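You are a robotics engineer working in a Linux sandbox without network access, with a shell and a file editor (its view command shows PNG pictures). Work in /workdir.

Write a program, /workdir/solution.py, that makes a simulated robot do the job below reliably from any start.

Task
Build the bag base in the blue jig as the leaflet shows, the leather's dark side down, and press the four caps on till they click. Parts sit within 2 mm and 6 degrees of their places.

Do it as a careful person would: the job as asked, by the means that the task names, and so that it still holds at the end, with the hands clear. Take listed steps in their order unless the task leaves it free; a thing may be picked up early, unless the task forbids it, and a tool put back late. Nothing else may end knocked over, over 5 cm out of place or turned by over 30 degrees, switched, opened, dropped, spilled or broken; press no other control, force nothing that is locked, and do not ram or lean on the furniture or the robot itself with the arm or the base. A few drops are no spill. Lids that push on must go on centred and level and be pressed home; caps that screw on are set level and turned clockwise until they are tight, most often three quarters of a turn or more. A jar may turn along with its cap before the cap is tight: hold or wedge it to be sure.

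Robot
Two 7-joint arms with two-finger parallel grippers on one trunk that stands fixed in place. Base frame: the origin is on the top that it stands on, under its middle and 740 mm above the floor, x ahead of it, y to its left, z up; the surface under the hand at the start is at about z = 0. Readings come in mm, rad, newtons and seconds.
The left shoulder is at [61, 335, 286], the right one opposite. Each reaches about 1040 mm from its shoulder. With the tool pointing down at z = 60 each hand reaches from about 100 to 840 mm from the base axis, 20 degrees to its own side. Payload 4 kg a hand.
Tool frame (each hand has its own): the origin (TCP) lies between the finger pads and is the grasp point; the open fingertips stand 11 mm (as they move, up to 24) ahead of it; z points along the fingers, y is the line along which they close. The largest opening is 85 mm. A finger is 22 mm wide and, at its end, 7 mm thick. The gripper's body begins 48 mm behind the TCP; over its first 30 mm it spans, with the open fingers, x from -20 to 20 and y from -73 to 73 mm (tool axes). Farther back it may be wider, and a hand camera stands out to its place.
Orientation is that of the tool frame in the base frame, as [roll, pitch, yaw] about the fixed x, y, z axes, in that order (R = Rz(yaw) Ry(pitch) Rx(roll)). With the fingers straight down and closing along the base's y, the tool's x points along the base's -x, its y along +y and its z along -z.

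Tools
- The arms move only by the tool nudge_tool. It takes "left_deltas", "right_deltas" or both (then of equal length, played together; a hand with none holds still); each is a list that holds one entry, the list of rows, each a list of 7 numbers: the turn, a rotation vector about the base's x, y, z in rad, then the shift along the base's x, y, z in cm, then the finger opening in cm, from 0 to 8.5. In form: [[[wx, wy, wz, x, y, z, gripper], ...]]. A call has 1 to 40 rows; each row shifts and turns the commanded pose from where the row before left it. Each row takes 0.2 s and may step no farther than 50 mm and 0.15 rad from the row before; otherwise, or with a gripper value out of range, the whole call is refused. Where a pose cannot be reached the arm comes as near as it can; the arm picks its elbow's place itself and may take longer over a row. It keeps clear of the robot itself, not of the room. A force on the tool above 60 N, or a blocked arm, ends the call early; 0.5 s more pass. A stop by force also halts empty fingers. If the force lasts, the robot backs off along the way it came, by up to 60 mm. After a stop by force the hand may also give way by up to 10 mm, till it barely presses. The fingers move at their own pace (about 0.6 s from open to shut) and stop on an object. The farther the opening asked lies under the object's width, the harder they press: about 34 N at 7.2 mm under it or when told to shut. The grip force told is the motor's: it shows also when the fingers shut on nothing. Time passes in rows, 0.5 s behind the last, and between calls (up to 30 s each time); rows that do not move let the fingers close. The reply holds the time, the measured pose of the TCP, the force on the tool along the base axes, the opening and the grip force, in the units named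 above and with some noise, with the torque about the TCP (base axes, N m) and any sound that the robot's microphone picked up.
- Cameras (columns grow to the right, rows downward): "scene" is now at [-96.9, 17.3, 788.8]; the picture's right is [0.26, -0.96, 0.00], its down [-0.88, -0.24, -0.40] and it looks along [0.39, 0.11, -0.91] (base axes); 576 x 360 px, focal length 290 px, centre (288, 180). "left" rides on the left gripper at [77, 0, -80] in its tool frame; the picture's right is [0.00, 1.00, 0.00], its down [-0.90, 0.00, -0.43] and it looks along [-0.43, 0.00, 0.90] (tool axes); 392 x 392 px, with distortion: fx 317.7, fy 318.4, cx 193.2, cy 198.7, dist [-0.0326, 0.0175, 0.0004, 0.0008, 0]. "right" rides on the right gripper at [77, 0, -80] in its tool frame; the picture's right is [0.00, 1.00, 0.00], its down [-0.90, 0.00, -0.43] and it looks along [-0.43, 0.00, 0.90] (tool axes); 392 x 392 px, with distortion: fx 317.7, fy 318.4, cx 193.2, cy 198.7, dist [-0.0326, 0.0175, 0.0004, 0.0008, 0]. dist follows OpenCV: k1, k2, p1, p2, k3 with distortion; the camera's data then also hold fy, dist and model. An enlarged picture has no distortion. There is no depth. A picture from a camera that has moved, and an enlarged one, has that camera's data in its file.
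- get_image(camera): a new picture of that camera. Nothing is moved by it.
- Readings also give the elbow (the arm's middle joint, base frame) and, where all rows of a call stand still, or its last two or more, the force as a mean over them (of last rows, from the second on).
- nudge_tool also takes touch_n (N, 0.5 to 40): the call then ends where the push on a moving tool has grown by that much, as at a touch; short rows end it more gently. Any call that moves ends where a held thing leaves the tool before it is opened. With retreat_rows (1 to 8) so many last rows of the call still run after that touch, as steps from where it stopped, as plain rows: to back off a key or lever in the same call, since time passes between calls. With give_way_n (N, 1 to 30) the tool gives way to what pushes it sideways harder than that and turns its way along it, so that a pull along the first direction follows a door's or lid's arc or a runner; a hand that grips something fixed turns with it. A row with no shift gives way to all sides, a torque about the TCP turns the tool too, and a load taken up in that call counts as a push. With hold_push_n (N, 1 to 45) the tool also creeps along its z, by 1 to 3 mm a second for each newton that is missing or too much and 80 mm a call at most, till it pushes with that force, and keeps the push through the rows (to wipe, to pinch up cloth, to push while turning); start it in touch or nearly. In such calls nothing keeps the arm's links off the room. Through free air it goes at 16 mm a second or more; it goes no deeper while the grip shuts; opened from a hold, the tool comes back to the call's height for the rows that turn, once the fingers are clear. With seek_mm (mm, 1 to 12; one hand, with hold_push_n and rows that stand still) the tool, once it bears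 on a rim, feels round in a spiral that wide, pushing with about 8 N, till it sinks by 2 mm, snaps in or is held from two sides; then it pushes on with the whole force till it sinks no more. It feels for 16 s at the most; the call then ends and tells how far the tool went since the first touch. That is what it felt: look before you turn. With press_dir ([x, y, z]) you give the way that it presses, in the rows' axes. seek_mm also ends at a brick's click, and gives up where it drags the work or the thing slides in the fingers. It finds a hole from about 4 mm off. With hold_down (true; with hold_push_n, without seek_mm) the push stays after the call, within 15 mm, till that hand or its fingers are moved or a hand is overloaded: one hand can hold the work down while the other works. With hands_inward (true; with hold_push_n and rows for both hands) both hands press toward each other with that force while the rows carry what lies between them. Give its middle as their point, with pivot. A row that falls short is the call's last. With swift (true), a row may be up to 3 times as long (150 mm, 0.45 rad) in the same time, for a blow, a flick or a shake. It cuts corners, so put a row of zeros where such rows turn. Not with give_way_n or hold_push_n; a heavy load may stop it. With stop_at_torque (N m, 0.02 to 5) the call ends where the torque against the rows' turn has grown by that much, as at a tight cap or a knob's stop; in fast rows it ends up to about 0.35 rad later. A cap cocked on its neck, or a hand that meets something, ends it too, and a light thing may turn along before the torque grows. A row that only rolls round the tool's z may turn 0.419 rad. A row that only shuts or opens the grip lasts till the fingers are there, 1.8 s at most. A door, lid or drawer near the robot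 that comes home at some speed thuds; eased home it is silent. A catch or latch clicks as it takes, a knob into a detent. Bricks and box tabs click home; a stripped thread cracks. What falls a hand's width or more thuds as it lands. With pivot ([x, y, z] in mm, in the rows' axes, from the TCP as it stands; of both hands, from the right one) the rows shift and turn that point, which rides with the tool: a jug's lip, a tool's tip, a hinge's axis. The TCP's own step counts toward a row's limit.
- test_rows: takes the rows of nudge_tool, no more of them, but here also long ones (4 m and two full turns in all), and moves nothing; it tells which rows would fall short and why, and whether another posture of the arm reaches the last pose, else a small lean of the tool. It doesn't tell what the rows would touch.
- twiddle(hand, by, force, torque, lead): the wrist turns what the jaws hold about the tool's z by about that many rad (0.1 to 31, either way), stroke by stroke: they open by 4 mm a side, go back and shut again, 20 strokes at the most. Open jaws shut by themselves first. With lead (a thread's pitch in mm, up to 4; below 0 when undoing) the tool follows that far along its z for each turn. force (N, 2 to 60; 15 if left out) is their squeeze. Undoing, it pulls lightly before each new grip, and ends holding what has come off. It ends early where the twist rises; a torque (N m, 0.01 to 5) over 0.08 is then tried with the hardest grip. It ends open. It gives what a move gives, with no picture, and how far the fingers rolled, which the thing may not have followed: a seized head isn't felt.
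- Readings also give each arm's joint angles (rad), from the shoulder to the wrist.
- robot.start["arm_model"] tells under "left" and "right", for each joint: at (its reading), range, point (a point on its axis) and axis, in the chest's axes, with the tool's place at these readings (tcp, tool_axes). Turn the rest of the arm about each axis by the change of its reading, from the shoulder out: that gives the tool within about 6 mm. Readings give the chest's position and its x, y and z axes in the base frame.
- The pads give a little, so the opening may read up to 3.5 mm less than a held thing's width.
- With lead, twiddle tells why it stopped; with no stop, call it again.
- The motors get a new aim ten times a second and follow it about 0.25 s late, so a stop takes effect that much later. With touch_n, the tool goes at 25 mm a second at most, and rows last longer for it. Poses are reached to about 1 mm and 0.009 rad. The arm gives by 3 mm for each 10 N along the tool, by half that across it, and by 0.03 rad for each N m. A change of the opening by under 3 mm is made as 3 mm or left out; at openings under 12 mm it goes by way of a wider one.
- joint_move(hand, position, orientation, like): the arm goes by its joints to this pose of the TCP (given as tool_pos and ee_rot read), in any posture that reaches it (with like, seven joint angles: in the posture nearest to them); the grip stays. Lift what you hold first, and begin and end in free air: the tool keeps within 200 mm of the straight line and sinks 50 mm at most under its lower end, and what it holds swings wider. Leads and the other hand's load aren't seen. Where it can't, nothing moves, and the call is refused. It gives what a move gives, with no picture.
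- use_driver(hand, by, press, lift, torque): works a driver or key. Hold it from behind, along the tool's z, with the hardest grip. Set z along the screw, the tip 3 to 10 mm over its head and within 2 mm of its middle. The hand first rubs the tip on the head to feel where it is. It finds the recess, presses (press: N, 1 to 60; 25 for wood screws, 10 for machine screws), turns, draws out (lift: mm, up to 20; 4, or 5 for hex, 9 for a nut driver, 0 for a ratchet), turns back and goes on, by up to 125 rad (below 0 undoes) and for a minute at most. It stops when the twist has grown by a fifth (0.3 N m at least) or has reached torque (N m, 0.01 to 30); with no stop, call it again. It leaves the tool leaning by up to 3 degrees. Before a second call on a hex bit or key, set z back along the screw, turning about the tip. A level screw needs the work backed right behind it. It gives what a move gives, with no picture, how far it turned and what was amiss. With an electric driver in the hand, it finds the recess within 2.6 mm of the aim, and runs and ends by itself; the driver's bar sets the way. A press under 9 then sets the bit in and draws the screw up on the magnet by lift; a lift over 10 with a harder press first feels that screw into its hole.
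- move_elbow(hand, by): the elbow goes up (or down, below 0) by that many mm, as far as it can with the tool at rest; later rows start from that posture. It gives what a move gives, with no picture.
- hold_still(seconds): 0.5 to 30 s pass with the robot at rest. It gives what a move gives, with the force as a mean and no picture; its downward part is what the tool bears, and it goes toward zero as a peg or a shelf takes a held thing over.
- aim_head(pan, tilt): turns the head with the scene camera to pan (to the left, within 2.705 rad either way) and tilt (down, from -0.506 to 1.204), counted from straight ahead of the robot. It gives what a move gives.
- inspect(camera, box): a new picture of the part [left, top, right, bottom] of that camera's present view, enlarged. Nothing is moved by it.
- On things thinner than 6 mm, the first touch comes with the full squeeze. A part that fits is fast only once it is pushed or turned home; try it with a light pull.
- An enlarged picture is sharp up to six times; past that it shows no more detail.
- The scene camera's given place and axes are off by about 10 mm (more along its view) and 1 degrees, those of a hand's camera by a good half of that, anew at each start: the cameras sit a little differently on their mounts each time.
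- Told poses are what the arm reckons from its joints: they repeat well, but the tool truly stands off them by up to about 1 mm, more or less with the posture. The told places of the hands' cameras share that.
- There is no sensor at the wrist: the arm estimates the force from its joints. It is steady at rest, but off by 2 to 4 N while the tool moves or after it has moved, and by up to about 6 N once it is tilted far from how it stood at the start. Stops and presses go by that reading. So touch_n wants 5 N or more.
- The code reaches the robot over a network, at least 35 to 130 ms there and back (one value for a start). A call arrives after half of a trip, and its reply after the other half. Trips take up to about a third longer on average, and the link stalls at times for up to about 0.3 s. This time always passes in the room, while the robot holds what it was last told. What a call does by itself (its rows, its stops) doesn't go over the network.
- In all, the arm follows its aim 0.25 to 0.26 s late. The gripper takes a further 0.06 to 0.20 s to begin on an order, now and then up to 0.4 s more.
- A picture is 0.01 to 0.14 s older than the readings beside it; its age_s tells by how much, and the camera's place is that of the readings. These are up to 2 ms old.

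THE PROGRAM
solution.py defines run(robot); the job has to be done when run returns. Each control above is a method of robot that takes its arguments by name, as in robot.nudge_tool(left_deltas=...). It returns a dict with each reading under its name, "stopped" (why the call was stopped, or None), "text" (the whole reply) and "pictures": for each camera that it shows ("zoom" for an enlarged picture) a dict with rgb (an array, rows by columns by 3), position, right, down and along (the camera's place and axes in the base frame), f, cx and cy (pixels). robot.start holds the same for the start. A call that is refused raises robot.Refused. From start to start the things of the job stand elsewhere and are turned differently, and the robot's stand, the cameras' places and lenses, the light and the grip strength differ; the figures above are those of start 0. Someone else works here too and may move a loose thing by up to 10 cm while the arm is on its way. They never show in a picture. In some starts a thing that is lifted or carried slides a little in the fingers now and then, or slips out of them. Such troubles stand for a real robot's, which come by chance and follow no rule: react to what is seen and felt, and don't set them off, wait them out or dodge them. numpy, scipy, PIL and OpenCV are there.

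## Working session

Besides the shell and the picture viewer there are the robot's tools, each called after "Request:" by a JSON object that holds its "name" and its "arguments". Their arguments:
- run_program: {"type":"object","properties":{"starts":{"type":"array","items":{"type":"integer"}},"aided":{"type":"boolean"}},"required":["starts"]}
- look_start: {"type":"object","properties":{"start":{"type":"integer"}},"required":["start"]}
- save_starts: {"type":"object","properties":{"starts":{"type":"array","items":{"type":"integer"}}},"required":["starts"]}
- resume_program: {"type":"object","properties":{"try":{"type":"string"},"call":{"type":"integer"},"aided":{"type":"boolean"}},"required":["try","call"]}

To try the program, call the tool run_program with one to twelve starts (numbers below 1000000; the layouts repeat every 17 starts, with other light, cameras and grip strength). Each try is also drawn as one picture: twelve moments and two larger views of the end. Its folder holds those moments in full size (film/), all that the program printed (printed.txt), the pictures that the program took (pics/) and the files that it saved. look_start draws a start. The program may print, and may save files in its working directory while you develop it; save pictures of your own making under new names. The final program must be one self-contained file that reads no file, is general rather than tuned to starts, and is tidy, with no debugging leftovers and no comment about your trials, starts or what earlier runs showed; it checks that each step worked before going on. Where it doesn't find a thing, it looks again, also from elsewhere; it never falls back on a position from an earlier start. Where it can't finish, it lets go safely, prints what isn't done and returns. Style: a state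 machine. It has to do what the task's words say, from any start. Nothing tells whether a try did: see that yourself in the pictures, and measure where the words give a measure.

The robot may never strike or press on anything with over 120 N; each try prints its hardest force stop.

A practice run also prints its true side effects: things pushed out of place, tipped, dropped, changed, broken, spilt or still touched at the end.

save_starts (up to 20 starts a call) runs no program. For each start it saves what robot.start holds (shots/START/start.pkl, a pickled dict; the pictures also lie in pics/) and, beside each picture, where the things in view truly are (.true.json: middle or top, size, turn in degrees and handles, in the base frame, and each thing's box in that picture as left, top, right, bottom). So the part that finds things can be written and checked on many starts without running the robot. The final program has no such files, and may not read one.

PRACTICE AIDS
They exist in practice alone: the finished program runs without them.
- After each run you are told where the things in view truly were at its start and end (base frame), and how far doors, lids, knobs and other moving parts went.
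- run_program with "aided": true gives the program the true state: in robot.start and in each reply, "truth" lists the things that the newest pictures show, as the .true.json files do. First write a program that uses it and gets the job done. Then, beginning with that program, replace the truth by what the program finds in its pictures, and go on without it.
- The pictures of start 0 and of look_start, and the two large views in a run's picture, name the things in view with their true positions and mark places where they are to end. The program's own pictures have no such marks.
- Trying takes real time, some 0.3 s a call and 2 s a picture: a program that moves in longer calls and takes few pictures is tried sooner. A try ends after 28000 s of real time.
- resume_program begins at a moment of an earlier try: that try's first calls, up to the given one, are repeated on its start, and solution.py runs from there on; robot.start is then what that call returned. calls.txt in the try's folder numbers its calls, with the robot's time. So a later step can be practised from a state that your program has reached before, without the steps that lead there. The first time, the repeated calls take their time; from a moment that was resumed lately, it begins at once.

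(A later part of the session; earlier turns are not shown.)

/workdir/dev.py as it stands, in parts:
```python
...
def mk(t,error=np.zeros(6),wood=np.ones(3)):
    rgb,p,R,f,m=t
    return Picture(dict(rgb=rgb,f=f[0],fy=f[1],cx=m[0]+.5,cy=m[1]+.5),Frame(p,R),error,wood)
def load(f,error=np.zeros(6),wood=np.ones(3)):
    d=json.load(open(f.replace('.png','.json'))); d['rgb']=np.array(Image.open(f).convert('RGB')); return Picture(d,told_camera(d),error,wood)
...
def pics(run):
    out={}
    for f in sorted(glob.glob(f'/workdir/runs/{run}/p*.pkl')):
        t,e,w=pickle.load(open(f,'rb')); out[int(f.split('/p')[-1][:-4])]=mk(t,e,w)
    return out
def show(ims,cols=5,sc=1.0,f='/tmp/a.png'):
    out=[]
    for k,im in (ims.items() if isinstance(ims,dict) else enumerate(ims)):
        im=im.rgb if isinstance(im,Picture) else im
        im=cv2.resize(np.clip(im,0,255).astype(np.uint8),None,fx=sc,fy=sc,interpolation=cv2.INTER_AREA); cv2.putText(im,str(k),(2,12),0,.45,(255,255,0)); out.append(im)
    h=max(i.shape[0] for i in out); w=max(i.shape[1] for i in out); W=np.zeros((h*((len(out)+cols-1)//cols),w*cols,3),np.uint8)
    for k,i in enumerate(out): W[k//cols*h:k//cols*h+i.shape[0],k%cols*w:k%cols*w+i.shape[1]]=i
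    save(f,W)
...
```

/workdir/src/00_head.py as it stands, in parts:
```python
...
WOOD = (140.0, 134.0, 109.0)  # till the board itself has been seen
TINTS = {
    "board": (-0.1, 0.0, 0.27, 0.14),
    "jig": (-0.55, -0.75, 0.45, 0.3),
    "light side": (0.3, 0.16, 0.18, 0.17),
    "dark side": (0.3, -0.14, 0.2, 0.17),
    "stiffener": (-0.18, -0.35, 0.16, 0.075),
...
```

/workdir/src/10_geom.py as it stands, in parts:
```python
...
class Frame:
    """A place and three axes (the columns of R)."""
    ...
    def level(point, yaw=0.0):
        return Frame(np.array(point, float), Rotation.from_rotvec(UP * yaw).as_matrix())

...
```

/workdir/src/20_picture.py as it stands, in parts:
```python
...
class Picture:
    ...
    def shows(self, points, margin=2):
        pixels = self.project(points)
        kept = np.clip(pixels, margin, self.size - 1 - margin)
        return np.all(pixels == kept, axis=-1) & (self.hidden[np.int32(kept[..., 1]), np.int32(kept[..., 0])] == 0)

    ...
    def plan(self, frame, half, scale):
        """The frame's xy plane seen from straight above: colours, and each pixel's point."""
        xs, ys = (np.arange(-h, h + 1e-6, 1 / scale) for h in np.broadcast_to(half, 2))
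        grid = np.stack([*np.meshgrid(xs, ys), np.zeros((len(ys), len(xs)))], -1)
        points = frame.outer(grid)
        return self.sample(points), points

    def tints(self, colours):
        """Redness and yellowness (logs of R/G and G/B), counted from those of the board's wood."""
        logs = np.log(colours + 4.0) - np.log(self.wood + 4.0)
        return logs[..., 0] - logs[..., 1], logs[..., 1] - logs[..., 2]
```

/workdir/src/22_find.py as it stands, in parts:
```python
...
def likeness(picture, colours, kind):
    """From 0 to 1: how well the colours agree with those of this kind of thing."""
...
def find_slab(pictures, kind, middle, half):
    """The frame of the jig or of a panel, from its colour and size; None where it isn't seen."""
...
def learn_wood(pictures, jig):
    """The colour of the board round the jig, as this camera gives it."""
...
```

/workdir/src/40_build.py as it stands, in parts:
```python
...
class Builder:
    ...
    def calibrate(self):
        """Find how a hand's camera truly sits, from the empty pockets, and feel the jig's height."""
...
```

Request:
{"name": "run_program", "arguments": {"starts": [18,19,21,22,23,25,27,31], "aided": true}}

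```text
start 18: the program ran to its end; ended at 989 s after 828 calls; force stops 0; side effects: none; picture: runs/037_start18/film.png
truly, at the start (base frame, mm): brown leather panel middle [348.0, 223.0, 23.0], turned -90.0 degrees; grey stiffener panel middle [172.0, 223.0, 23.0], turned -90.0 degrees; red lining panel middle [260.0, 223.0, 23.0], turned -90.0 degrees; brass bag foot middle [408.0, -203.0, 7.0], turned -91.0 degrees; thread spool middle [635.0, -407.0, 32.0], turned -90.0 degrees; bag base leaflet middle [526.0, 239.0, 133.0], turned -93.0 degrees; thread spool middle [650.0, -487.0, 32.0], turned -90.0 degrees; thread spool middle [640.0, -567.0, 32.0], turned -90.0 degrees; bag base board middle [260.0, -47.0, 11.0], turned -90.0 degrees
truly, at the end (base frame, mm): brown leather panel middle [220.0, -47.0, 34.0], turned -90.0 degrees; grey stiffener panel middle [220.0, -47.0, 37.0], turned -90.0 degrees; red lining panel middle [219.0, -31.0, 49.0], turned -89.0 degrees; silver rivet cap middle [290.0, -287.0, 19.0], turned -90.0 degrees; silver rivet cap middle [290.0, -337.0, 19.0], turned -90.0 degrees; silver rivet cap middle [290.0, -387.0, 19.0], turned -90.0 degrees; bag base leaflet middle [526.0, 239.0, 133.0], turned -93.0 degrees
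Setback: forced drop
Setback: forced drop
Setback: forced drop
Setback: forced drop
Setback: forced drop
Setback: the jig is not where it was seen
Setback: the jig is not where it was seen
Setback: the jig is not where it was seen
Setback: the jig is not where it was seen
Setback: the jig is not where it was seen
Setback: the jig is not where it was seen
Setback: the jig is not where it was seen
Setback: the jig is not where it was seen
Setback: the jig is not where it was seen
Setback: the jig is not where it was seen
Not done: 0 feet, 1 panels and 4 caps are still to be fitted.

start 19: the program ran to its end; ended at 1331 s after 1119 calls; force stops 0; side effects: none; picture: runs/037_start19/film.png
truly, at the start (base frame, mm): brown leather panel middle [348.0, 273.0, 23.0], turned -90.0 degrees; grey stiffener panel middle [172.0, 273.0, 23.0], turned -90.0 degrees; red lining panel middle [260.0, 273.0, 23.0], turned -90.0 degrees; bag base leaflet middle [572.0, 265.0, 133.0], turned -91.0 degrees; thread spool middle [650.0, -437.0, 32.0], turned -90.0 degrees; thread spool middle [640.0, -517.0, 32.0], turned -90.0 degrees; thread spool middle [635.0, -357.0, 32.0], turned -90.0 degrees; bag base board middle [260.0, 3.0, 11.0], turned -90.0 degrees; blue base jig middle [220.0, 3.0, 19.0], turned -90.0 degrees
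truly, at the end (base frame, mm): brown leather panel middle [220.0, 4.0, 34.0], turned -90.0 degrees; grey stiffener panel middle [220.0, 4.0, 37.0], turned -90.0 degrees; red lining panel middle [220.0, 4.0, 40.0], turned -90.0 degrees; silver rivet cap middle [205.0, 79.0, 47.0], turned -89.0 degrees; silver rivet cap middle [235.0, -72.0, 47.0], turned 68.0 degrees; silver rivet cap middle [235.0, 79.0, 47.0], turned 66.0 degrees; silver rivet cap middle [206.0, -71.0, 48.0], turned -67.0 degrees; bag base leaflet middle [572.0, 265.0, 133.0], turned -91.0 degrees
Setback: forced drop
Setback: forced drop
Setback: forced drop
Setback: forced drop
Setback: forced drop
Setback: forced drop
Setback: forced drop
Setback: the right arm was stopped: stopped in row 4 (right hand): the held thing left the tool; the commanded pose is now the measured one
Setback: the right arm was stopped: stopped in row 3 (right hand): the held thing left the tool; the commanded pose is now the measured one
The bag base is built, and its four caps are pressed home.

start 21: the program ran to its end; ended at 1091 s after 892 calls; force stops 5, the hardest at 75 N; side effects: none; picture: runs/037_start21/film.png
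truly, at the start (base frame, mm): brown leather panel middle [348.0, 323.0, 23.0], turned -90.0 degrees; grey stiffener panel middle [172.0, 323.0, 23.0], turned -90.0 degrees; red lining panel middle [260.0, 323.0, 23.0], turned -90.0 degrees; bag base leaflet middle [501.0, 340.0, 133.0], turned -90.0 degrees; thread spool middle [635.0, -307.0, 32.0], turned -90.0 degrees; bag base board middle [260.0, 53.0, 11.0], turned -90.0 degrees; blue base jig middle [220.0, 53.0, 19.0], turned -90.0 degrees; thread spool middle [650.0, -387.0, 32.0], turned -90.0 degrees; thread spool middle [640.0, -467.0, 32.0], turned -90.0 degrees
truly, at the end (base frame, mm): brown leather panel middle [348.0, 323.0, 23.0], turned -90.0 degrees; grey stiffener panel middle [172.0, 323.0, 23.0], turned -90.0 degrees; red lining panel middle [260.0, 323.0, 23.0], turned -90.0 degrees; brass bag foot middle [209.0, -29.0, 40.0], turned -168.0 degrees; brass bag foot middle [223.0, -24.0, 40.0], turned 145.0 degrees; silver rivet cap middle [290.0, -287.0, 19.0], turned -90.0 degrees; bag base leaflet middle [501.0, 340.0, 133.0], turned -90.0 degrees
Setback: forced drop
Setback: forced drop
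Setback: the left arm was stopped: stopped in row 5 (left hand): the held thing left the tool; the commanded pose is now the measured one
Setback: the left arm was stopped: stopped in row 3 (left hand): the force on the tool passed its limit at 60 N (the readings are from after the stop); the commanded pose is now the measured one
Setback: the left arm was stopped: stopped in row 3 (left hand): the force on the tool passed its limit at 63 N (the readings are from after the stop); the commanded pose is now the measured one
Setback: the left arm was stopped: stopped in row 3 (left hand): the force on the tool passed its limit at 63 N (the readings are from after the stop); the commanded pose is now the measured one
Setback: the left arm was stopped: stopped in row 3 (left hand): the force on the tool passed its limit at 60 N (the readings are from after the stop); the commanded pose is now the measured one
Setback: the left arm fell short
Setback: the left arm was stopped: stopped in row 2 (left hand): the force on the tool passed its limit at 75 N (the readings are from after the stop); the commanded pose is now the measured one
Setback: the foot could not be measured
Setback: the foot could not be measured
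Setback: the foot could not be measured
Setback: no foot is in sight
Setback: the foot could not be measured
Setback: the foot could not be measured
Setback: the foot could not be measured
Setback: no foot is in sight
Setback: the foot could not be measured
Setback: the foot could not be measured
Setback: the foot could not be measured
Not done: 2 feet, 3 panels and 4 caps are still to be fitted.

start 22: the program ran to its end; ended at 1258 s after 1054 calls; force stops 0; side effects: none; picture: runs/037_start22/film.png
truly, at the start (base frame, mm): brown leather panel middle [348.0, 223.0, 23.0], turned -90.0 degrees; grey stiffener panel middle [172.0, 223.0, 23.0], turned -90.0 degrees; red lining panel middle [260.0, 223.0, 23.0], turned -90.0 degrees; silver rivet cap middle [290.0, -237.0, 19.0], turned -90.0 degrees; silver rivet cap middle [290.0, -287.0, 19.0], turned -90.0 degrees; silver rivet cap middle [290.0, -337.0, 19.0], turned -90.0 degrees; silver rivet cap middle [290.0, -387.0, 19.0], turned -90.0 degrees; thread spool middle [635.0, -407.0, 32.0], turned -90.0 degrees; thread spool middle [650.0, -487.0, 32.0], turned -90.0 degrees; bag base leaflet middle [530.0, 247.0, 133.0], turned -94.0 degrees; thread spool middle [640.0, -567.0, 32.0], turned -90.0 degrees; bag base board middle [260.0, -47.0, 11.0], turned -90.0 degrees; blue base jig middle [220.0, -47.0, 19.0], turned -90.0 degrees
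truly, at the end (base frame, mm): brown leather panel middle [221.0, -47.0, 34.0], turned -90.0 degrees; grey stiffener panel middle [221.0, -47.0, 37.0], turned -90.0 degrees; red lining panel middle [221.0, -47.0, 40.0], turned -90.0 degrees; silver rivet cap middle [205.0, 28.0, 47.0], turned -68.0 degrees; silver rivet cap middle [206.0, -122.0, 47.0], turned -67.0 degrees; silver rivet cap middle [236.0, 28.0, 47.0], turned -24.0 degrees; silver rivet cap middle [236.0, -122.0, 47.0], turned 158.0 degrees; bag base leaflet middle [530.0, 247.0, 133.0], turned -94.0 degrees
Setback: forced drop
Setback: forced drop
Setback: forced drop
Setback: forced drop
Setback: the pins are not where they were seen
Setback: forced drop
Setback: forced drop
Setback: forced drop
The bag base is built, and its four caps are pressed home.

start 23: the program ran to its end; ended at 2148 s after 1694 calls; force stops 0; side effects: none; picture: runs/037_start23/film.png
truly, at the start (base frame, mm): brown leather panel middle [348.0, 323.0, 23.0], turned -90.0 degrees; grey stiffener panel middle [172.0, 323.0, 23.0], turned -90.0 degrees; red lining panel middle [260.0, 323.0, 23.0], turned -90.0 degrees; brass bag foot middle [383.0, -270.0, 21.0], turned 147.0 degrees; silver rivet cap middle [290.0, -137.0, 19.0], turned -90.0 degrees; silver rivet cap middle [290.0, -187.0, 19.0], turned -90.0 degrees; silver rivet cap middle [290.0, -237.0, 19.0], turned -90.0 degrees; silver rivet cap middle [290.0, -287.0, 19.0], turned -90.0 degrees; bag base board middle [260.0, 53.0, 11.0], turned -90.0 degrees; thread spool middle [635.0, -307.0, 32.0], turned -90.0 degrees; blue base jig middle [220.0, 53.0, 19.0], turned -90.0 degrees; thread spool middle [650.0, -387.0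, 32.0], turned -90.0 degrees; bag base leaflet middle [555.0, 417.0, 133.0], turned -97.0 degrees; thread spool middle [640.0, -467.0, 32.0], turned -90.0 degrees
truly, at the end (base frame, mm): brown leather panel middle [221.0, 54.0, 34.0], turned -90.0 degrees; grey stiffener panel middle [220.0, 54.0, 37.0], turned -90.0 degrees; red lining panel middle [220.0, 54.0, 40.0], turned -90.0 degrees; brass bag foot middle [235.0, -21.0, 35.0], turned 104.0 degrees; silver rivet cap middle [274.0, -23.0, 13.0], turned -68.0 degrees; bag base leaflet middle [555.0, 417.0, 133.0], turned -97.0 degrees
Setback: forced drop
Setback: the foot could not be measured
Setback: the fingers missed the foot
Setback: the foot could not be measured
Setback: the foot could not be measured
Setback: forced drop
Setback: forced drop
Setback: forced drop
Setback: forced drop
Setback: forced drop
Setback: forced drop
Setback: the fingers met something beside the cap
Setback: the fingers met something beside the cap
Setback: the fingers met something beside the cap
Setback: the fingers met something beside the cap
Setback: the fingers met something beside the cap
Setback: the fingers met something beside the cap
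Setback: the fingers met something beside the cap
Not done: 0 feet, 0 panels and 1 caps are still to be fitted.

start 25: the program ran to its end; ended at 1304 s after 1018 calls; force stops 0; side effects: none; picture: runs/037_start25/film.png
truly, at the start (base frame, mm): brown leather panel middle [348.0, 223.0, 23.0], turned -90.0 degrees; grey stiffener panel middle [172.0, 223.0, 23.0], turned -90.0 degrees; red lining panel middle [260.0, 223.0, 23.0], turned -90.0 degrees; brass bag foot middle [345.0, -199.0, 21.0], turned -140.0 degrees; thread spool middle [635.0, -407.0, 32.0], turned -90.0 degrees; thread spool middle [650.0, -487.0, 32.0], turned -90.0 degrees; bag base leaflet middle [503.0, 305.0, 133.0], turned -91.0 degrees; thread spool middle [640.0, -567.0, 32.0], turned -90.0 degrees; bag base board middle [260.0, -47.0, 11.0], turned -90.0 degrees; blue base jig middle [220.0, -47.0, 19.0], turned -90.0 degrees
truly, at the end (base frame, mm): brown leather panel middle [221.0, -48.0, 34.0], turned -90.0 degrees; grey stiffener panel middle [220.0, -48.0, 37.0], turned -90.0 degrees; red lining panel middle [219.0, 126.0, 31.0], turned -90.0 degrees; brass bag foot middle [205.0, 27.0, 35.0], turned -140.0 degrees; silver rivet cap middle [212.0, 15.0, 43.0], turned 28.0 degrees; silver rivet cap middle [290.0, -387.0, 19.0], turned -90.0 degrees; bag base leaflet middle [503.0, 305.0, 133.0], turned -91.0 degrees
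Setback: forced drop
Setback: the left arm fell short
Setback: forced drop
Setback: forced drop
Setback: forced drop
Setback: the fingers missed the lining
Setback: forced drop
Setback: the cap could not be measured
Setback: the pin is not where it was seen
Setback: forced drop
Setback: the cap could not be measured
Setback: the pin is not where it was seen
Setback: forced drop
Setback: the cap could not be measured
Setback: the pin is not where it was seen
Setback: the pin is not where it was seen
Setback: the pin is not where it was seen
Setback: the pin is not where it was seen
Setback: the pin is not where it was seen
Setback: the pin is not where it was seen
Setback: the pin is not where it was seen
Setback: the pin is not where it was seen
Setback: the pin is not where it was seen
Not done: 0 feet, 0 panels and 4 caps are still to be fitted.

start 27: the program ran to its end; ended at 1565 s after 1227 calls; force stops 0; side effects: none; picture: runs/037_start27/film.png
truly, at the start (base frame, mm): brown leather panel middle [348.0, 323.0, 23.0], turned -90.0 degrees; grey stiffener panel middle [172.0, 323.0, 23.0], turned -90.0 degrees; red lining panel middle [260.0, 323.0, 23.0], turned -90.0 degrees; thread spool middle [635.0, -307.0, 32.0], turned -90.0 degrees; thread spool middle [650.0, -387.0, 32.0], turned -90.0 degrees; bag base leaflet middle [535.0, 404.0, 133.0], turned -93.0 degrees; thread spool middle [640.0, -467.0, 32.0], turned -90.0 degrees; bag base board middle [260.0, 53.0, 11.0], turned -90.0 degrees; blue base jig middle [220.0, 53.0, 19.0], turned -90.0 degrees
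truly, at the end (base frame, mm): brown leather panel middle [220.0, 53.0, 34.0], turned -90.0 degrees; grey stiffener panel middle [220.0, 171.0, 42.0], turned -90.0 degrees; red lining panel middle [260.0, 323.0, 23.0], turned -90.0 degrees; brass bag foot middle [205.0, -22.0, 35.0], turned -107.0 degrees; brass bag foot middle [235.0, -22.0, 35.0], turned -68.0 degrees; silver rivet cap middle [290.0, -287.0, 19.0], turned -90.0 degrees; bag base leaflet middle [535.0, 404.0, 133.0], turned -93.0 degrees
Setback: forced drop
Setback: forced drop
Setback: the fingers missed the foot
Setback: the fingers missed the foot
Setback: forced drop
Setback: forced drop
Setback: the pins are not where they were seen
Setback: the pins are not where they were seen
Setback: the pins are not where they were seen
Setback: the pins are not where they were seen
Setback: the pins are not where they were seen
Setback: the pins are not where they were seen
Setback: the pins are not where they were seen
Setback: the pins are not where they were seen
Setback: the pins are not where they were seen
Setback: the pins are not where they were seen
Not done: 0 feet, 1 panels and 4 caps are still to be fitted.

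start 31: the program ran to its end; ended at 297 s after 276 calls; force stops 0; side effects: none; picture: runs/037_start31/film.png
truly, at the start (base frame, mm): brown leather panel middle [348.0, 323.0, 23.0], turned -90.0 degrees; grey stiffener panel middle [172.0, 323.0, 23.0], turned -90.0 degrees; red lining panel middle [260.0, 323.0, 23.0], turned -90.0 degrees; bag base leaflet middle [528.0, 330.0, 133.0], turned -85.0 degrees; thread spool middle [635.0, -307.0, 32.0], turned -90.0 degrees; thread spool middle [650.0, -387.0, 32.0], turned -90.0 degrees; bag base board middle [260.0, 53.0, 11.0], turned -90.0 degrees; thread spool middle [640.0, -467.0, 32.0], turned -90.0 degrees; blue base jig middle [220.0, 53.0, 19.0], turned -90.0 degrees
truly, at the end (base frame, mm): brown leather panel middle [348.0, 323.0, 23.0], turned -90.0 degrees; grey stiffener panel middle [172.0, 323.0, 23.0], turned -90.0 degrees; red lining panel middle [260.0, 323.0, 23.0], turned -90.0 degrees; brass bag foot middle [138.0, 33.0, 21.0], turned -157.0 degrees; brass bag foot middle [361.0, -300.0, 21.0], turned -39.0 degrees; silver rivet cap middle [290.0, -137.0, 19.0], turned -90.0 degrees; silver rivet cap middle [290.0, -187.0, 19.0], turned -90.0 degrees; silver rivet cap middle [290.0, -237.0, 19.0], turned -90.0 degrees; silver rivet cap middle [290.0, -287.0, 19.0], turned -90.0 degrees; bag base leaflet middle [528.0, 330.0, 133.0], turned -85.0 degrees
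Setback: the jig is not where it was seen
Setback: the jig is not where it was seen
Setback: the jig is not where it was seen
Setback: the jig is not where it was seen
Setback: the jig is not where it was seen
Setback: the jig is not where it was seen
Setback: the jig is not where it was seen
Setback: the jig is not where it was seen
Setback: the jig is not where it was seen
Setback: the jig is not where it was seen
Setback: the jig is not where it was seen
Not done: 4 feet, 3 panels and 4 caps are still to be fitted.
```

```bash
cd /workdir; sed -n 1,30p runs/037_start31/log.txt | cut -c1-200 | grep -v choose; python -c "
from dev import *
P=pics('037_start31'); ks=sorted(P); print(ks[:9]); k=ks[6]; p=P[k]; print(p.wood)
show({k:p.rgb,'like':np.dstack([255*likeness(p,p.rgb,'jig')]*3),ks[1]:P[ks[1]].rgb},cols=3,sc=1.0)
"
```

```text
[0] == survey left 0.0 0 0 0 
[6]       truth leather(348,323,23 y-90 t0) stiffener(172,323,23 y-90 t0) lining(260,323,23 y-90 t0)
[7]       truth foot(142,-263,21 y4 t0) cap(290,-187,19 y-90 t0) cap(290,-237,19 y-90 t0) cap(290,-287,19 y-90 t0)
[8]       truth foot(73,-57,12 y-142 t0) foot(138,33,21 y-157 t0) cap(290,-137,19 y-90 t0)
[10]       truth foot(361,-300,21 y-39 t0)
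[12]     find_slab jig -> F([212.  48.  24.] yaw 90.07 tilt 0.0)
[12]     find_slab leather -> F([340. 314.  24.] yaw 89.27 tilt 0.0)
[12]     find_slab stiffener -> F([168. 312.  24.] yaw 89.27 tilt 0.0)
[12]     find_slab lining -> F([254. 316.  24.] yaw 89.27 tilt 0.0)
[12] {'leather': [[340.0, 314.0]], 'stiffener': [[168.0, 312.0]], 'lining': [[254.0, 316.0]], 'foot': [[349.0, -299.0], [134.0, -261.0], [133.0, 31.0], [66.0, -57.0]], 'cap': [[280.0, -188.0], [280.0,
[12] == calibrate left 9.2 0 0 0 
[18]       truth jig(220,53,19 y-90 t0)
[18]     find_slab jig -> None
[18] !! Setback the jig is not where it was seen
[18] == recover right 23.2 0 0 0 
[20]    grip (85.0,) 85.2 0.0
[20] == survey right 25.7 0 0 0 
[37]     find_slab jig -> F([212.  48.  24.] yaw 90.07 tilt 0.0)
[37]     find_slab leather -> F([340. 314.  24.] yaw 89.27 tilt 0.0)
[37]     find_slab stiffener -> F([168. 312.  24.] yaw 89.27 tilt 0.0)
[37]     find_slab lining -> F([254. 316.  24.] yaw 89.27 tilt 0.0)
[37] {'leather': [[340.0, 314.0]], 'stiffener': [[168.0, 312.0]], 'lining': [[254.0, 316.0]], 'foot': [[349.0, -299.0], [134.0, -261.0], [133.0, 31.0], [66.0, -57.0]], 'cap': [[280.0, -188.0], [280.0,
[37] == calibrate right 35.8 0 0 0 
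[43]     find_slab jig -> None
[43] !! Setback the jig is not where it was seen
[43] == recover right 50.2 0 0 0 
[45]    grip (85.0,) 85.2 0.1
[45] == survey right 52.7 0 0 0 
[62]     find_slab jig -> F([212.  48.  24.] yaw 90.07 tilt 0.0)
[62]     find_slab leather -> F([340. 314.  24.] yaw 89.27 tilt 0.0)
[7, 8, 9, 10, 11, 12, 18, 32, 33]
[130.62 125.57 100.25]
```

View /tmp/a.png

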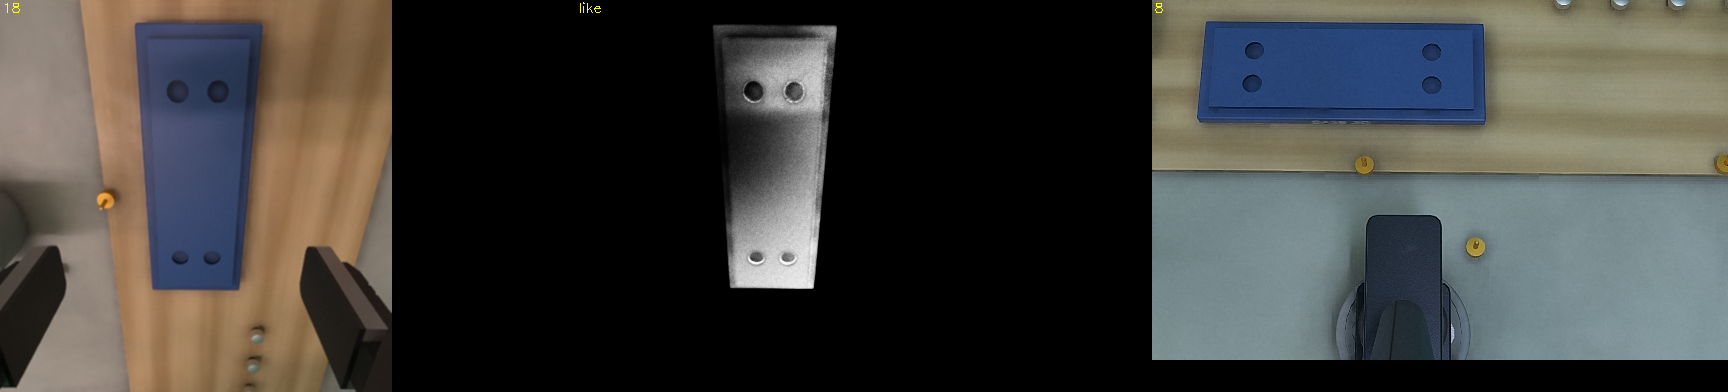

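```bash
cd /workdir && ls shots | sort -n | tr '\n' ' '; ls shots/0 shots/0/pics; python -c "
import json,glob
for f in glob.glob('shots/0/pics/*true.json')[:1]: print(json.dumps(json.load(open(f)))[:700])"
```

```text
0 1 2 3 4 5 6 7 8 9 10 11 12 13 14 15 16 shots/0:
pics
start.pkl

shots/0/pics:
000_left.json
000_left.png
000_left.true.json
000_right.json
000_right.png
000_right.true.json
000_scene.json
000_scene.png
000_scene.true.json
{"time_s": 0.0, "things": [{"name": "brown leather panel", "centre": [348.0, 323.0, 23.0], "size": [200.0, 56.0, 4.0], "yaw": -90.0, "tilt": 0, "foot_top_z": [21.0, 25.0], "box": [197, 114, 262, 142]}, {"name": "grey stiffener panel", "centre": [172.0, 323.0, 23.0], "size": [200.0, 56.0, 3.0], "yaw": -90.0, "tilt": 0, "foot_top_z": [21.0, 24.0], "box": [181, 163, 245, 195]}, {"name": "red lining panel", "centre": [260.0, 323.0, 23.0], "size": [200.0, 56.0, 3.0], "yaw": -90.0, "tilt": 0, "foot_top_z": [21.0, 24.0], "box": [186, 138, 254, 168]}, {"name": "thread spool", "centre": [635.0, -307.0, 32.0], "size": [42.0, 42.0, 64.0], "yaw": -90.0, "tilt": 0, "foot_top_z": [0.0, 65.0], "box": [431,
```

Request:
{"name": "save_starts", "arguments": {"starts": [1000,1001,1002,1003,1004,1005,1006,1007,1008,1009,1010,1011,1012,1013,1014,1015,1016,1017,1018,1019]}}

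```text
shots/1000: start.pkl, pics/000_scene.true.json, pics/000_right.true.json, pics/000_left.true.json
shots/1001: start.pkl, pics/000_scene.true.json, pics/000_right.true.json, pics/000_left.true.json
shots/1002: start.pkl, pics/000_scene.true.json, pics/000_right.true.json, pics/000_left.true.json
shots/1003: start.pkl, pics/000_scene.true.json, pics/000_right.true.json, pics/000_left.true.json
shots/1004: start.pkl, pics/000_scene.true.json, pics/000_right.true.json, pics/000_left.true.json
shots/1005: start.pkl, pics/000_scene.true.json, pics/000_right.true.json, pics/000_left.true.json
shots/1006: start.pkl, pics/000_scene.true.json, pics/000_right.true.json, pics/000_left.true.json
shots/1007: start.pkl, pics/000_scene.true.json, pics/000_right.true.json, pics/000_left.true.json
shots/1008: start.pkl, pics/000_scene.true.json, pics/000_right.true.json, pics/000_left.true.json
shots/1009: start.pkl, pics/000_scene.true.json, pics/000_right.true.json, pics/000_left.true.json
shots/1010: start.pkl, pics/000_scene.true.json, pics/000_right.true.json, pics/000_left.true.json
shots/1011: start.pkl, pics/000_scene.true.json, pics/000_right.true.json, pics/000_left.true.json
shots/1012: start.pkl, pics/000_scene.true.json, pics/000_right.true.json, pics/000_left.true.json
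shots/1013: start.pkl, pics/000_scene.true.json, pics/000_right.true.json, pics/000_left.true.json
shots/1014: start.pkl, pics/000_scene.true.json, pics/000_right.true.json, pics/000_left.true.json
shots/1015: start.pkl, pics/000_scene.true.json, pics/000_right.true.json, pics/000_left.true.json
shots/1016: start.pkl, pics/000_scene.true.json, pics/000_right.true.json, pics/000_left.true.json
shots/1017: start.pkl, pics/000_scene.true.json, pics/000_right.true.json, pics/000_left.true.json
shots/1018: start.pkl, pics/000_scene.true.json, pics/000_right.true.json, pics/000_left.true.json
shots/1019: start.pkl, pics/000_scene.true.json, pics/000_right.true.json, pics/000_left.true.json
```

Request:
{"name": "save_starts", "arguments": {"starts": [1020,1021,1022,1023,1024,1025,1026,1027,1028,1029,1030,1031,1032,1033,1034,1035,1036,1037,1038,1039]}}

```text
shots/1020: start.pkl, pics/000_scene.true.json, pics/000_right.true.json, pics/000_left.true.json
shots/1021: start.pkl, pics/000_scene.true.json, pics/000_right.true.json, pics/000_left.true.json
shots/1022: start.pkl, pics/000_scene.true.json, pics/000_right.true.json, pics/000_left.true.json
shots/1023: start.pkl, pics/000_scene.true.json, pics/000_right.true.json, pics/000_left.true.json
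shots/1024: start.pkl, pics/000_scene.true.json, pics/000_right.true.json, pics/000_left.true.json
shots/1025: start.pkl, pics/000_scene.true.json, pics/000_right.true.json, pics/000_left.true.json
shots/1026: start.pkl, pics/000_scene.true.json, pics/000_right.true.json, pics/000_left.true.json
shots/1027: start.pkl, pics/000_scene.true.json, pics/000_right.true.json, pics/000_left.true.json
shots/1028: start.pkl, pics/000_scene.true.json, pics/000_right.true.json, pics/000_left.true.json
shots/1029: start.pkl, pics/000_scene.true.json, pics/000_right.true.json, pics/000_left.true.json
shots/1030: start.pkl, pics/000_scene.true.json, pics/000_right.true.json, pics/000_left.true.json
shots/1031: start.pkl, pics/000_scene.true.json, pics/000_right.true.json, pics/000_left.true.json
shots/1032: start.pkl, pics/000_scene.true.json, pics/000_right.true.json, pics/000_left.true.json
shots/1033: start.pkl, pics/000_scene.true.json, pics/000_right.true.json, pics/000_left.true.json
shots/1034: start.pkl, pics/000_scene.true.json, pics/000_right.true.json, pics/000_left.true.json
shots/1035: start.pkl, pics/000_scene.true.json, pics/000_right.true.json, pics/000_left.true.json
shots/1036: start.pkl, pics/000_scene.true.json, pics/000_right.true.json, pics/000_left.true.json
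shots/1037: start.pkl, pics/000_scene.true.json, pics/000_right.true.json, pics/000_left.true.json
shots/1038: start.pkl, pics/000_scene.true.json, pics/000_right.true.json, pics/000_left.true.json
shots/1039: start.pkl, pics/000_scene.true.json, pics/000_right.true.json, pics/000_left.true.json
```

Request:
{"name": "save_starts", "arguments": {"starts": [1040,1041,1042,1043,1044,1045,1046,1047,1048,1049,1050,1051,1052,1053,1054,1055,1056,1057,1058,1059]}}

```text
shots/1040: start.pkl, pics/000_scene.true.json, pics/000_right.true.json, pics/000_left.true.json
shots/1041: start.pkl, pics/000_scene.true.json, pics/000_right.true.json, pics/000_left.true.json
shots/1042: start.pkl, pics/000_scene.true.json, pics/000_right.true.json, pics/000_left.true.json
shots/1043: start.pkl, pics/000_scene.true.json, pics/000_right.true.json, pics/000_left.true.json
shots/1044: start.pkl, pics/000_scene.true.json, pics/000_right.true.json, pics/000_left.true.json
shots/1045: start.pkl, pics/000_scene.true.json, pics/000_right.true.json, pics/000_left.true.json
shots/1046: start.pkl, pics/000_scene.true.json, pics/000_right.true.json, pics/000_left.true.json
shots/1047: start.pkl, pics/000_scene.true.json, pics/000_right.true.json, pics/000_left.true.json
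shots/1048: start.pkl, pics/000_scene.true.json, pics/000_right.true.json, pics/000_left.true.json
shots/1049: start.pkl, pics/000_scene.true.json, pics/000_right.true.json, pics/000_left.true.json
shots/1050: start.pkl, pics/000_scene.true.json, pics/000_right.true.json, pics/000_left.true.json
shots/1051: start.pkl, pics/000_scene.true.json, pics/000_right.true.json, pics/000_left.true.json
shots/1052: start.pkl, pics/000_scene.true.json, pics/000_right.true.json, pics/000_left.true.json
shots/1053: start.pkl, pics/000_scene.true.json, pics/000_right.true.json, pics/000_left.true.json
shots/1054: start.pkl, pics/000_scene.true.json, pics/000_right.true.json, pics/000_left.true.json
shots/1055: start.pkl, pics/000_scene.true.json, pics/000_right.true.json, pics/000_left.true.json
shots/1056: start.pkl, pics/000_scene.true.json, pics/000_right.true.json, pics/000_left.true.json
shots/1057: start.pkl, pics/000_scene.true.json, pics/000_right.true.json, pics/000_left.true.json
shots/1058: start.pkl, pics/000_scene.true.json, pics/000_right.true.json, pics/000_left.true.json
shots/1059: start.pkl, pics/000_scene.true.json, pics/000_right.true.json, pics/000_left.true.json
```

```bash
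cd /workdir && cat > e11.py <<'EOF'
from dev import *
S=list(range(17))+list(range(1000,1060)); R={}; ims={}
for s in S:
    p=load(f'shots/{s}/pics/000_scene.png'); T=json.load(open(f'shots/{s}/pics/000_scene.true.json'))['things']
    g=lambda n:[t for t in T if n in t['name']]
    if not g('board'): print(s,'no board'); continue
    yJ=g('board')[0]['centre'][1]
    def med(c,half):
        col,pts=p.plan(Frame.level(c),half,0.5); ok=p.shows(pts)
        return np.median(col[ok],0) if ok.mean()>.9 else None
    wood=med((320,yJ,9),(35,100)); p.wood=wood
    row={'wood':np.log(wood+4)}
    for k,c,h in (('jig',(220,yJ,28),(25,50)),('leather',(348,yJ+270,25),(12,60)),('stiffener',(172,yJ+270,24),(12,60)),('lining',(260,yJ+270,24),(12,60)),('table',(450,yJ-100,0),(30,60))):
        if k in('table',) or g(k):
            m=med(c,h)
            if m is not None: row[k]=np.array(p.tints(m))
    w=row['wood']; row['wood']=np.array([w[0]-w[1],w[1]-w[2],wood.max()]); R[s]=row
for k in ('wood','jig','leather','stiffener','lining','table'):
    v=np.array([r[k] for r in R.values() if k in r]); print(k,len(v)); print(np.percentile(v,[0,3,10,50,90,97,100],axis=0).T)
print(TINTS, np.diff(-np.log(np.array(WOOD)+4)))
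pickle.dump(R,open('/tmp/R.pkl','wb'))
EOF
python e11.py
```

```text
wood 77
[[ -0.06  -0.01   0.01   0.04   0.06   0.09   0.09]
 [  0.12   0.14   0.16   0.19   0.22   0.22   0.23]
 [116.07 130.34 136.96 149.01 162.59 168.32 177.42]]
jig 75
[[-0.56 -0.55 -0.55 -0.53 -0.52 -0.52 -0.28]
 [-0.79 -0.77 -0.77 -0.75 -0.72 -0.7  -0.59]]
leather 77
[[-0.1  -0.01  0.21  0.27  0.28  0.29  0.29]
 [-0.17 -0.13  0.1   0.16  0.18  0.19  0.19]]
stiffener 77
[[-0.2  -0.19 -0.19 -0.18 -0.15 -0.12 -0.04]
 [-0.34 -0.33 -0.33 -0.31 -0.27 -0.24 -0.01]]
lining 77
[[ 0.18  0.41  0.76  0.86  0.87  0.87  0.88]
 [-0.36 -0.36 -0.35 -0.34 -0.29 -0.09  0.03]]
table 77
[[-0.21 -0.21 -0.19 -0.18 -0.17 -0.17 -0.17]
 [-0.25 -0.25 -0.24 -0.23 -0.21 -0.19 -0.17]]
{'board': (-0.1, 0.0, 0.27, 0.14), 'jig': (-0.55, -0.75, 0.45, 0.3), 'light side': (0.3, 0.16, 0.18, 0.17), 'dark side': (0.3, -0.14, 0.2, 0.17), 'stiffener': (-0.18, -0.35, 0.16, 0.075), 'cap': (-0.3, -0.24, 0.3, 0.15), 'lining': (0.87, -0.35, 0.4, 0.3)} [0.04 0.2 ]
```

```bash
cd /workdir && cat > e12.py <<'EOF'
from dev import *
import re,sys
for f in sorted(glob.glob('runs/028_*/log.txt')+glob.glob('runs/037_*/log.txt')):
    run=f.split('/')[1]; L=open(f).read()
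    ns=[int(n) for n in re.findall(r'== calibrate[^\n]*\n(?:[^\n]*\n){0,4}?\[(\d+)\] +find_slab jig',L)][:2]
    yJ=float(re.search(r'jig\(\d+,(-?\d+)',L)[1])
    for n in ns:
        t,e,w=pickle.load(open(f'runs/{run}/p{n:04d}.pkl','rb')); p=mk(t,e,w); jig=Frame.level((220,yJ,24),np.pi/2)
        p.wood=learn_wood([p],jig); col,pts=p.plan(jig,(105,32),0.5); r,y=p.tints(cv2.blur(col,(5,5)))
        lw=np.log(p.wood+4); 
        print(run[4:],n,'wood',-np.diff(lw),p.wood.max().round(),'red',np.percentile(r,[2,50,98]),'yel',np.percentile(y,[2,50,98]),'like %.2f'%likeness(p,col,'jig').mean(), find_slab([p],'jig',jig.p,180.) is not None)
EOF
python e12.py
```

```text
start1 16 wood [0.04 0.2 ] 130.0 red [-0.61 -0.5  -0.35] yel [-0.74 -0.71 -0.64] like 0.98 True
start1 53 wood [0.02 0.16] 132.0 red [-0.49 -0.4  -0.33] yel [-0.7  -0.66 -0.62] like 0.94 True
start10 15 wood [0.05 0.19] 114.0 red [-0.6  -0.48 -0.35] yel [-0.75 -0.7  -0.62] like 0.97 True
start10 52 wood [0.01 0.15] 133.0 red [-0.48 -0.38 -0.3 ] yel [-0.7  -0.64 -0.6 ] like 0.90 True
start11 16 wood [0.01 0.17] 121.0 red [-0.6  -0.48 -0.32] yel [-0.74 -0.7  -0.62] like 0.98 True
start11 53 wood [0.05 0.18] 149.0 red [-0.49 -0.4  -0.32] yel [-0.7  -0.66 -0.62] like 0.94 True
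start12 16 wood [0.05 0.19] 129.0 red [-0.59 -0.47 -0.33] yel [-0.74 -0.7  -0.61] like 0.97 True
start12 53 wood [0.04 0.19] 128.0 red [-0.48 -0.39 -0.3 ] yel [-0.7  -0.65 -0.61] like 0.91 True
start13 16 wood [0.03 0.16] 118.0 red [-0.62 -0.49 -0.33] yel [-0.75 -0.7  -0.6 ] like 0.96 True
start13 53 wood [-0.    0.15] 130.0 red [-0.49 -0.39 -0.32] yel [-0.7  -0.65 -0.62] like 0.93 True
start14 15 wood [0.04 0.18] 135.0 red [-0.62 -0.52 -0.37] yel [-0.76 -0.72 -0.65] like 0.99 True
start14 52 wood [0.07 0.17] 151.0 red [-0.46 -0.37 -0.29] yel [-0.7  -0.64 -0.6 ] like 0.90 True
start15 16 wood [0.01 0.14] 127.0 red [-0.58 -0.46 -0.34] yel [-0.73 -0.67 -0.6 ] like 0.96 True
start15 53 wood [-0.02  0.15] 133.0 red [-0.48 -0.38 -0.3 ] yel [-0.7  -0.64 -0.61] like 0.91 True
start3 16 wood [0.05 0.21] 141.0 red [-0.58 -0.46 -0.33] yel [-0.74 -0.68 -0.61] like 0.96 True
start3 53 wood [0.   0.17] 143.0 red [-0.48 -0.37 -0.27] yel [-0.7  -0.63 -0.58] like 0.88 True
start4 16 wood [0.03 0.17] 127.0 red [-0.54 -0.41 -0.28] yel [-0.73 -0.65 -0.57] like 0.90 True
start4 53 wood [0.04 0.16] 135.0 red [-0.47 -0.37 -0.29] yel [-0.69 -0.64 -0.6 ] like 0.89 True
start5 14 wood [0.06 0.21] 137.0 red [-0.62 -0.5  -0.36] yel [-0.73 -0.7  -0.63] like 0.98 True
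start5 51 wood [0.05 0.18] 139.0 red [-0.48 -0.39 -0.3 ] yel [-0.7  -0.65 -0.61] like 0.91 True
start6 15 wood [0.02 0.17] 133.0 red [-0.58 -0.45 -0.32] yel [-0.74 -0.68 -0.59] like 0.95 True
start6 52 wood [0.06 0.19] 130.0 red [-0.47 -0.37 -0.29] yel [-0.71 -0.65 -0.6 ] like 0.91 True
start7 16 wood [0.05 0.21] 149.0 red [-0.59 -0.49 -0.36] yel [-0.74 -0.7  -0.63] like 0.98 True
start7 53 wood [0.04 0.18] 136.0 red [-0.48 -0.38 -0.29] yel [-0.7  -0.64 -0.6 ] like 0.90 True
start18 15 wood [0.03 0.17] 113.0 red [-0.6  -0.45 -0.3 ] yel [-0.74 -0.69 -0.59] like 0.95 True
start18 59 wood [0.04 0.16] 129.0 red [-0.48 -0.39 -0.31] yel [-0.7  -0.66 -0.62] like 0.93 True
start19 17 wood [0.04 0.17] 132.0 red [-0.58 -0.43 -0.29] yel [-0.73 -0.67 -0.56] like 0.92 True
start19 62 wood [0.05 0.14] 131.0 red [-0.48 -0.39 -0.  ] yel [-0.7  -0.66 -0.1 ] like 0.89 True
start21 18 wood [0.04 0.19] 129.0 red [-0.59 -0.45 -0.32] yel [-0.74 -0.68 -0.59] like 0.95 True
start21 60 wood [-0.    0.15] 136.0 red [-0.48 -0.38 -0.29] yel [-0.69 -0.64 -0.59] like 0.89 True
start22 15 wood [0.04 0.18] 132.0 red [-0.59 -0.46 -0.34] yel [-0.74 -0.7  -0.62] like 0.97 True
start22 63 wood [0.03 0.15] 135.0 red [-0.48 -0.38 -0.29] yel [-0.7  -0.65 -0.6 ] like 0.91 True
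start23 18 wood [0.02 0.16] 115.0 red [-0.61 -0.48 -0.34] yel [-0.74 -0.69 -0.61] like 0.96 True
start23 60 wood [0.06 0.17] 207.0 red [-0.46 -0.37 -0.3 ] yel [-0.68 -0.63 -0.59] like 0.88 True
start25 16 wood [0.03 0.19] 140.0 red [-0.59 -0.44 -0.29] yel [-0.73 -0.68 -0.57] like 0.93 True
start25 60 wood [0.08 0.18] 145.0 red [-0.46 -0.36 -0.28] yel [-0.68 -0.62 -0.57] like 0.85 True
start27 18 wood [0.06 0.21] 127.0 red [-0.61 -0.5  -0.35] yel [-0.75 -0.7  -0.62] like 0.98 True
start27 60 wood [0.05 0.17] 131.0 red [-0.49 -0.39 -0.31] yel [-0.71 -0.65 -0.62] like 0.93 True
start31 18 wood [0.26 0.31] 156.0 red [-0.57 -0.47 -0.34] yel [-0.74 -0.69 -0.62] like 0.98 True
start31 43 wood [0.26 0.31] 144.0 red [-0.57 -0.47 -0.35] yel [-0.74 -0.7  -0.63] like 0.98 True
```

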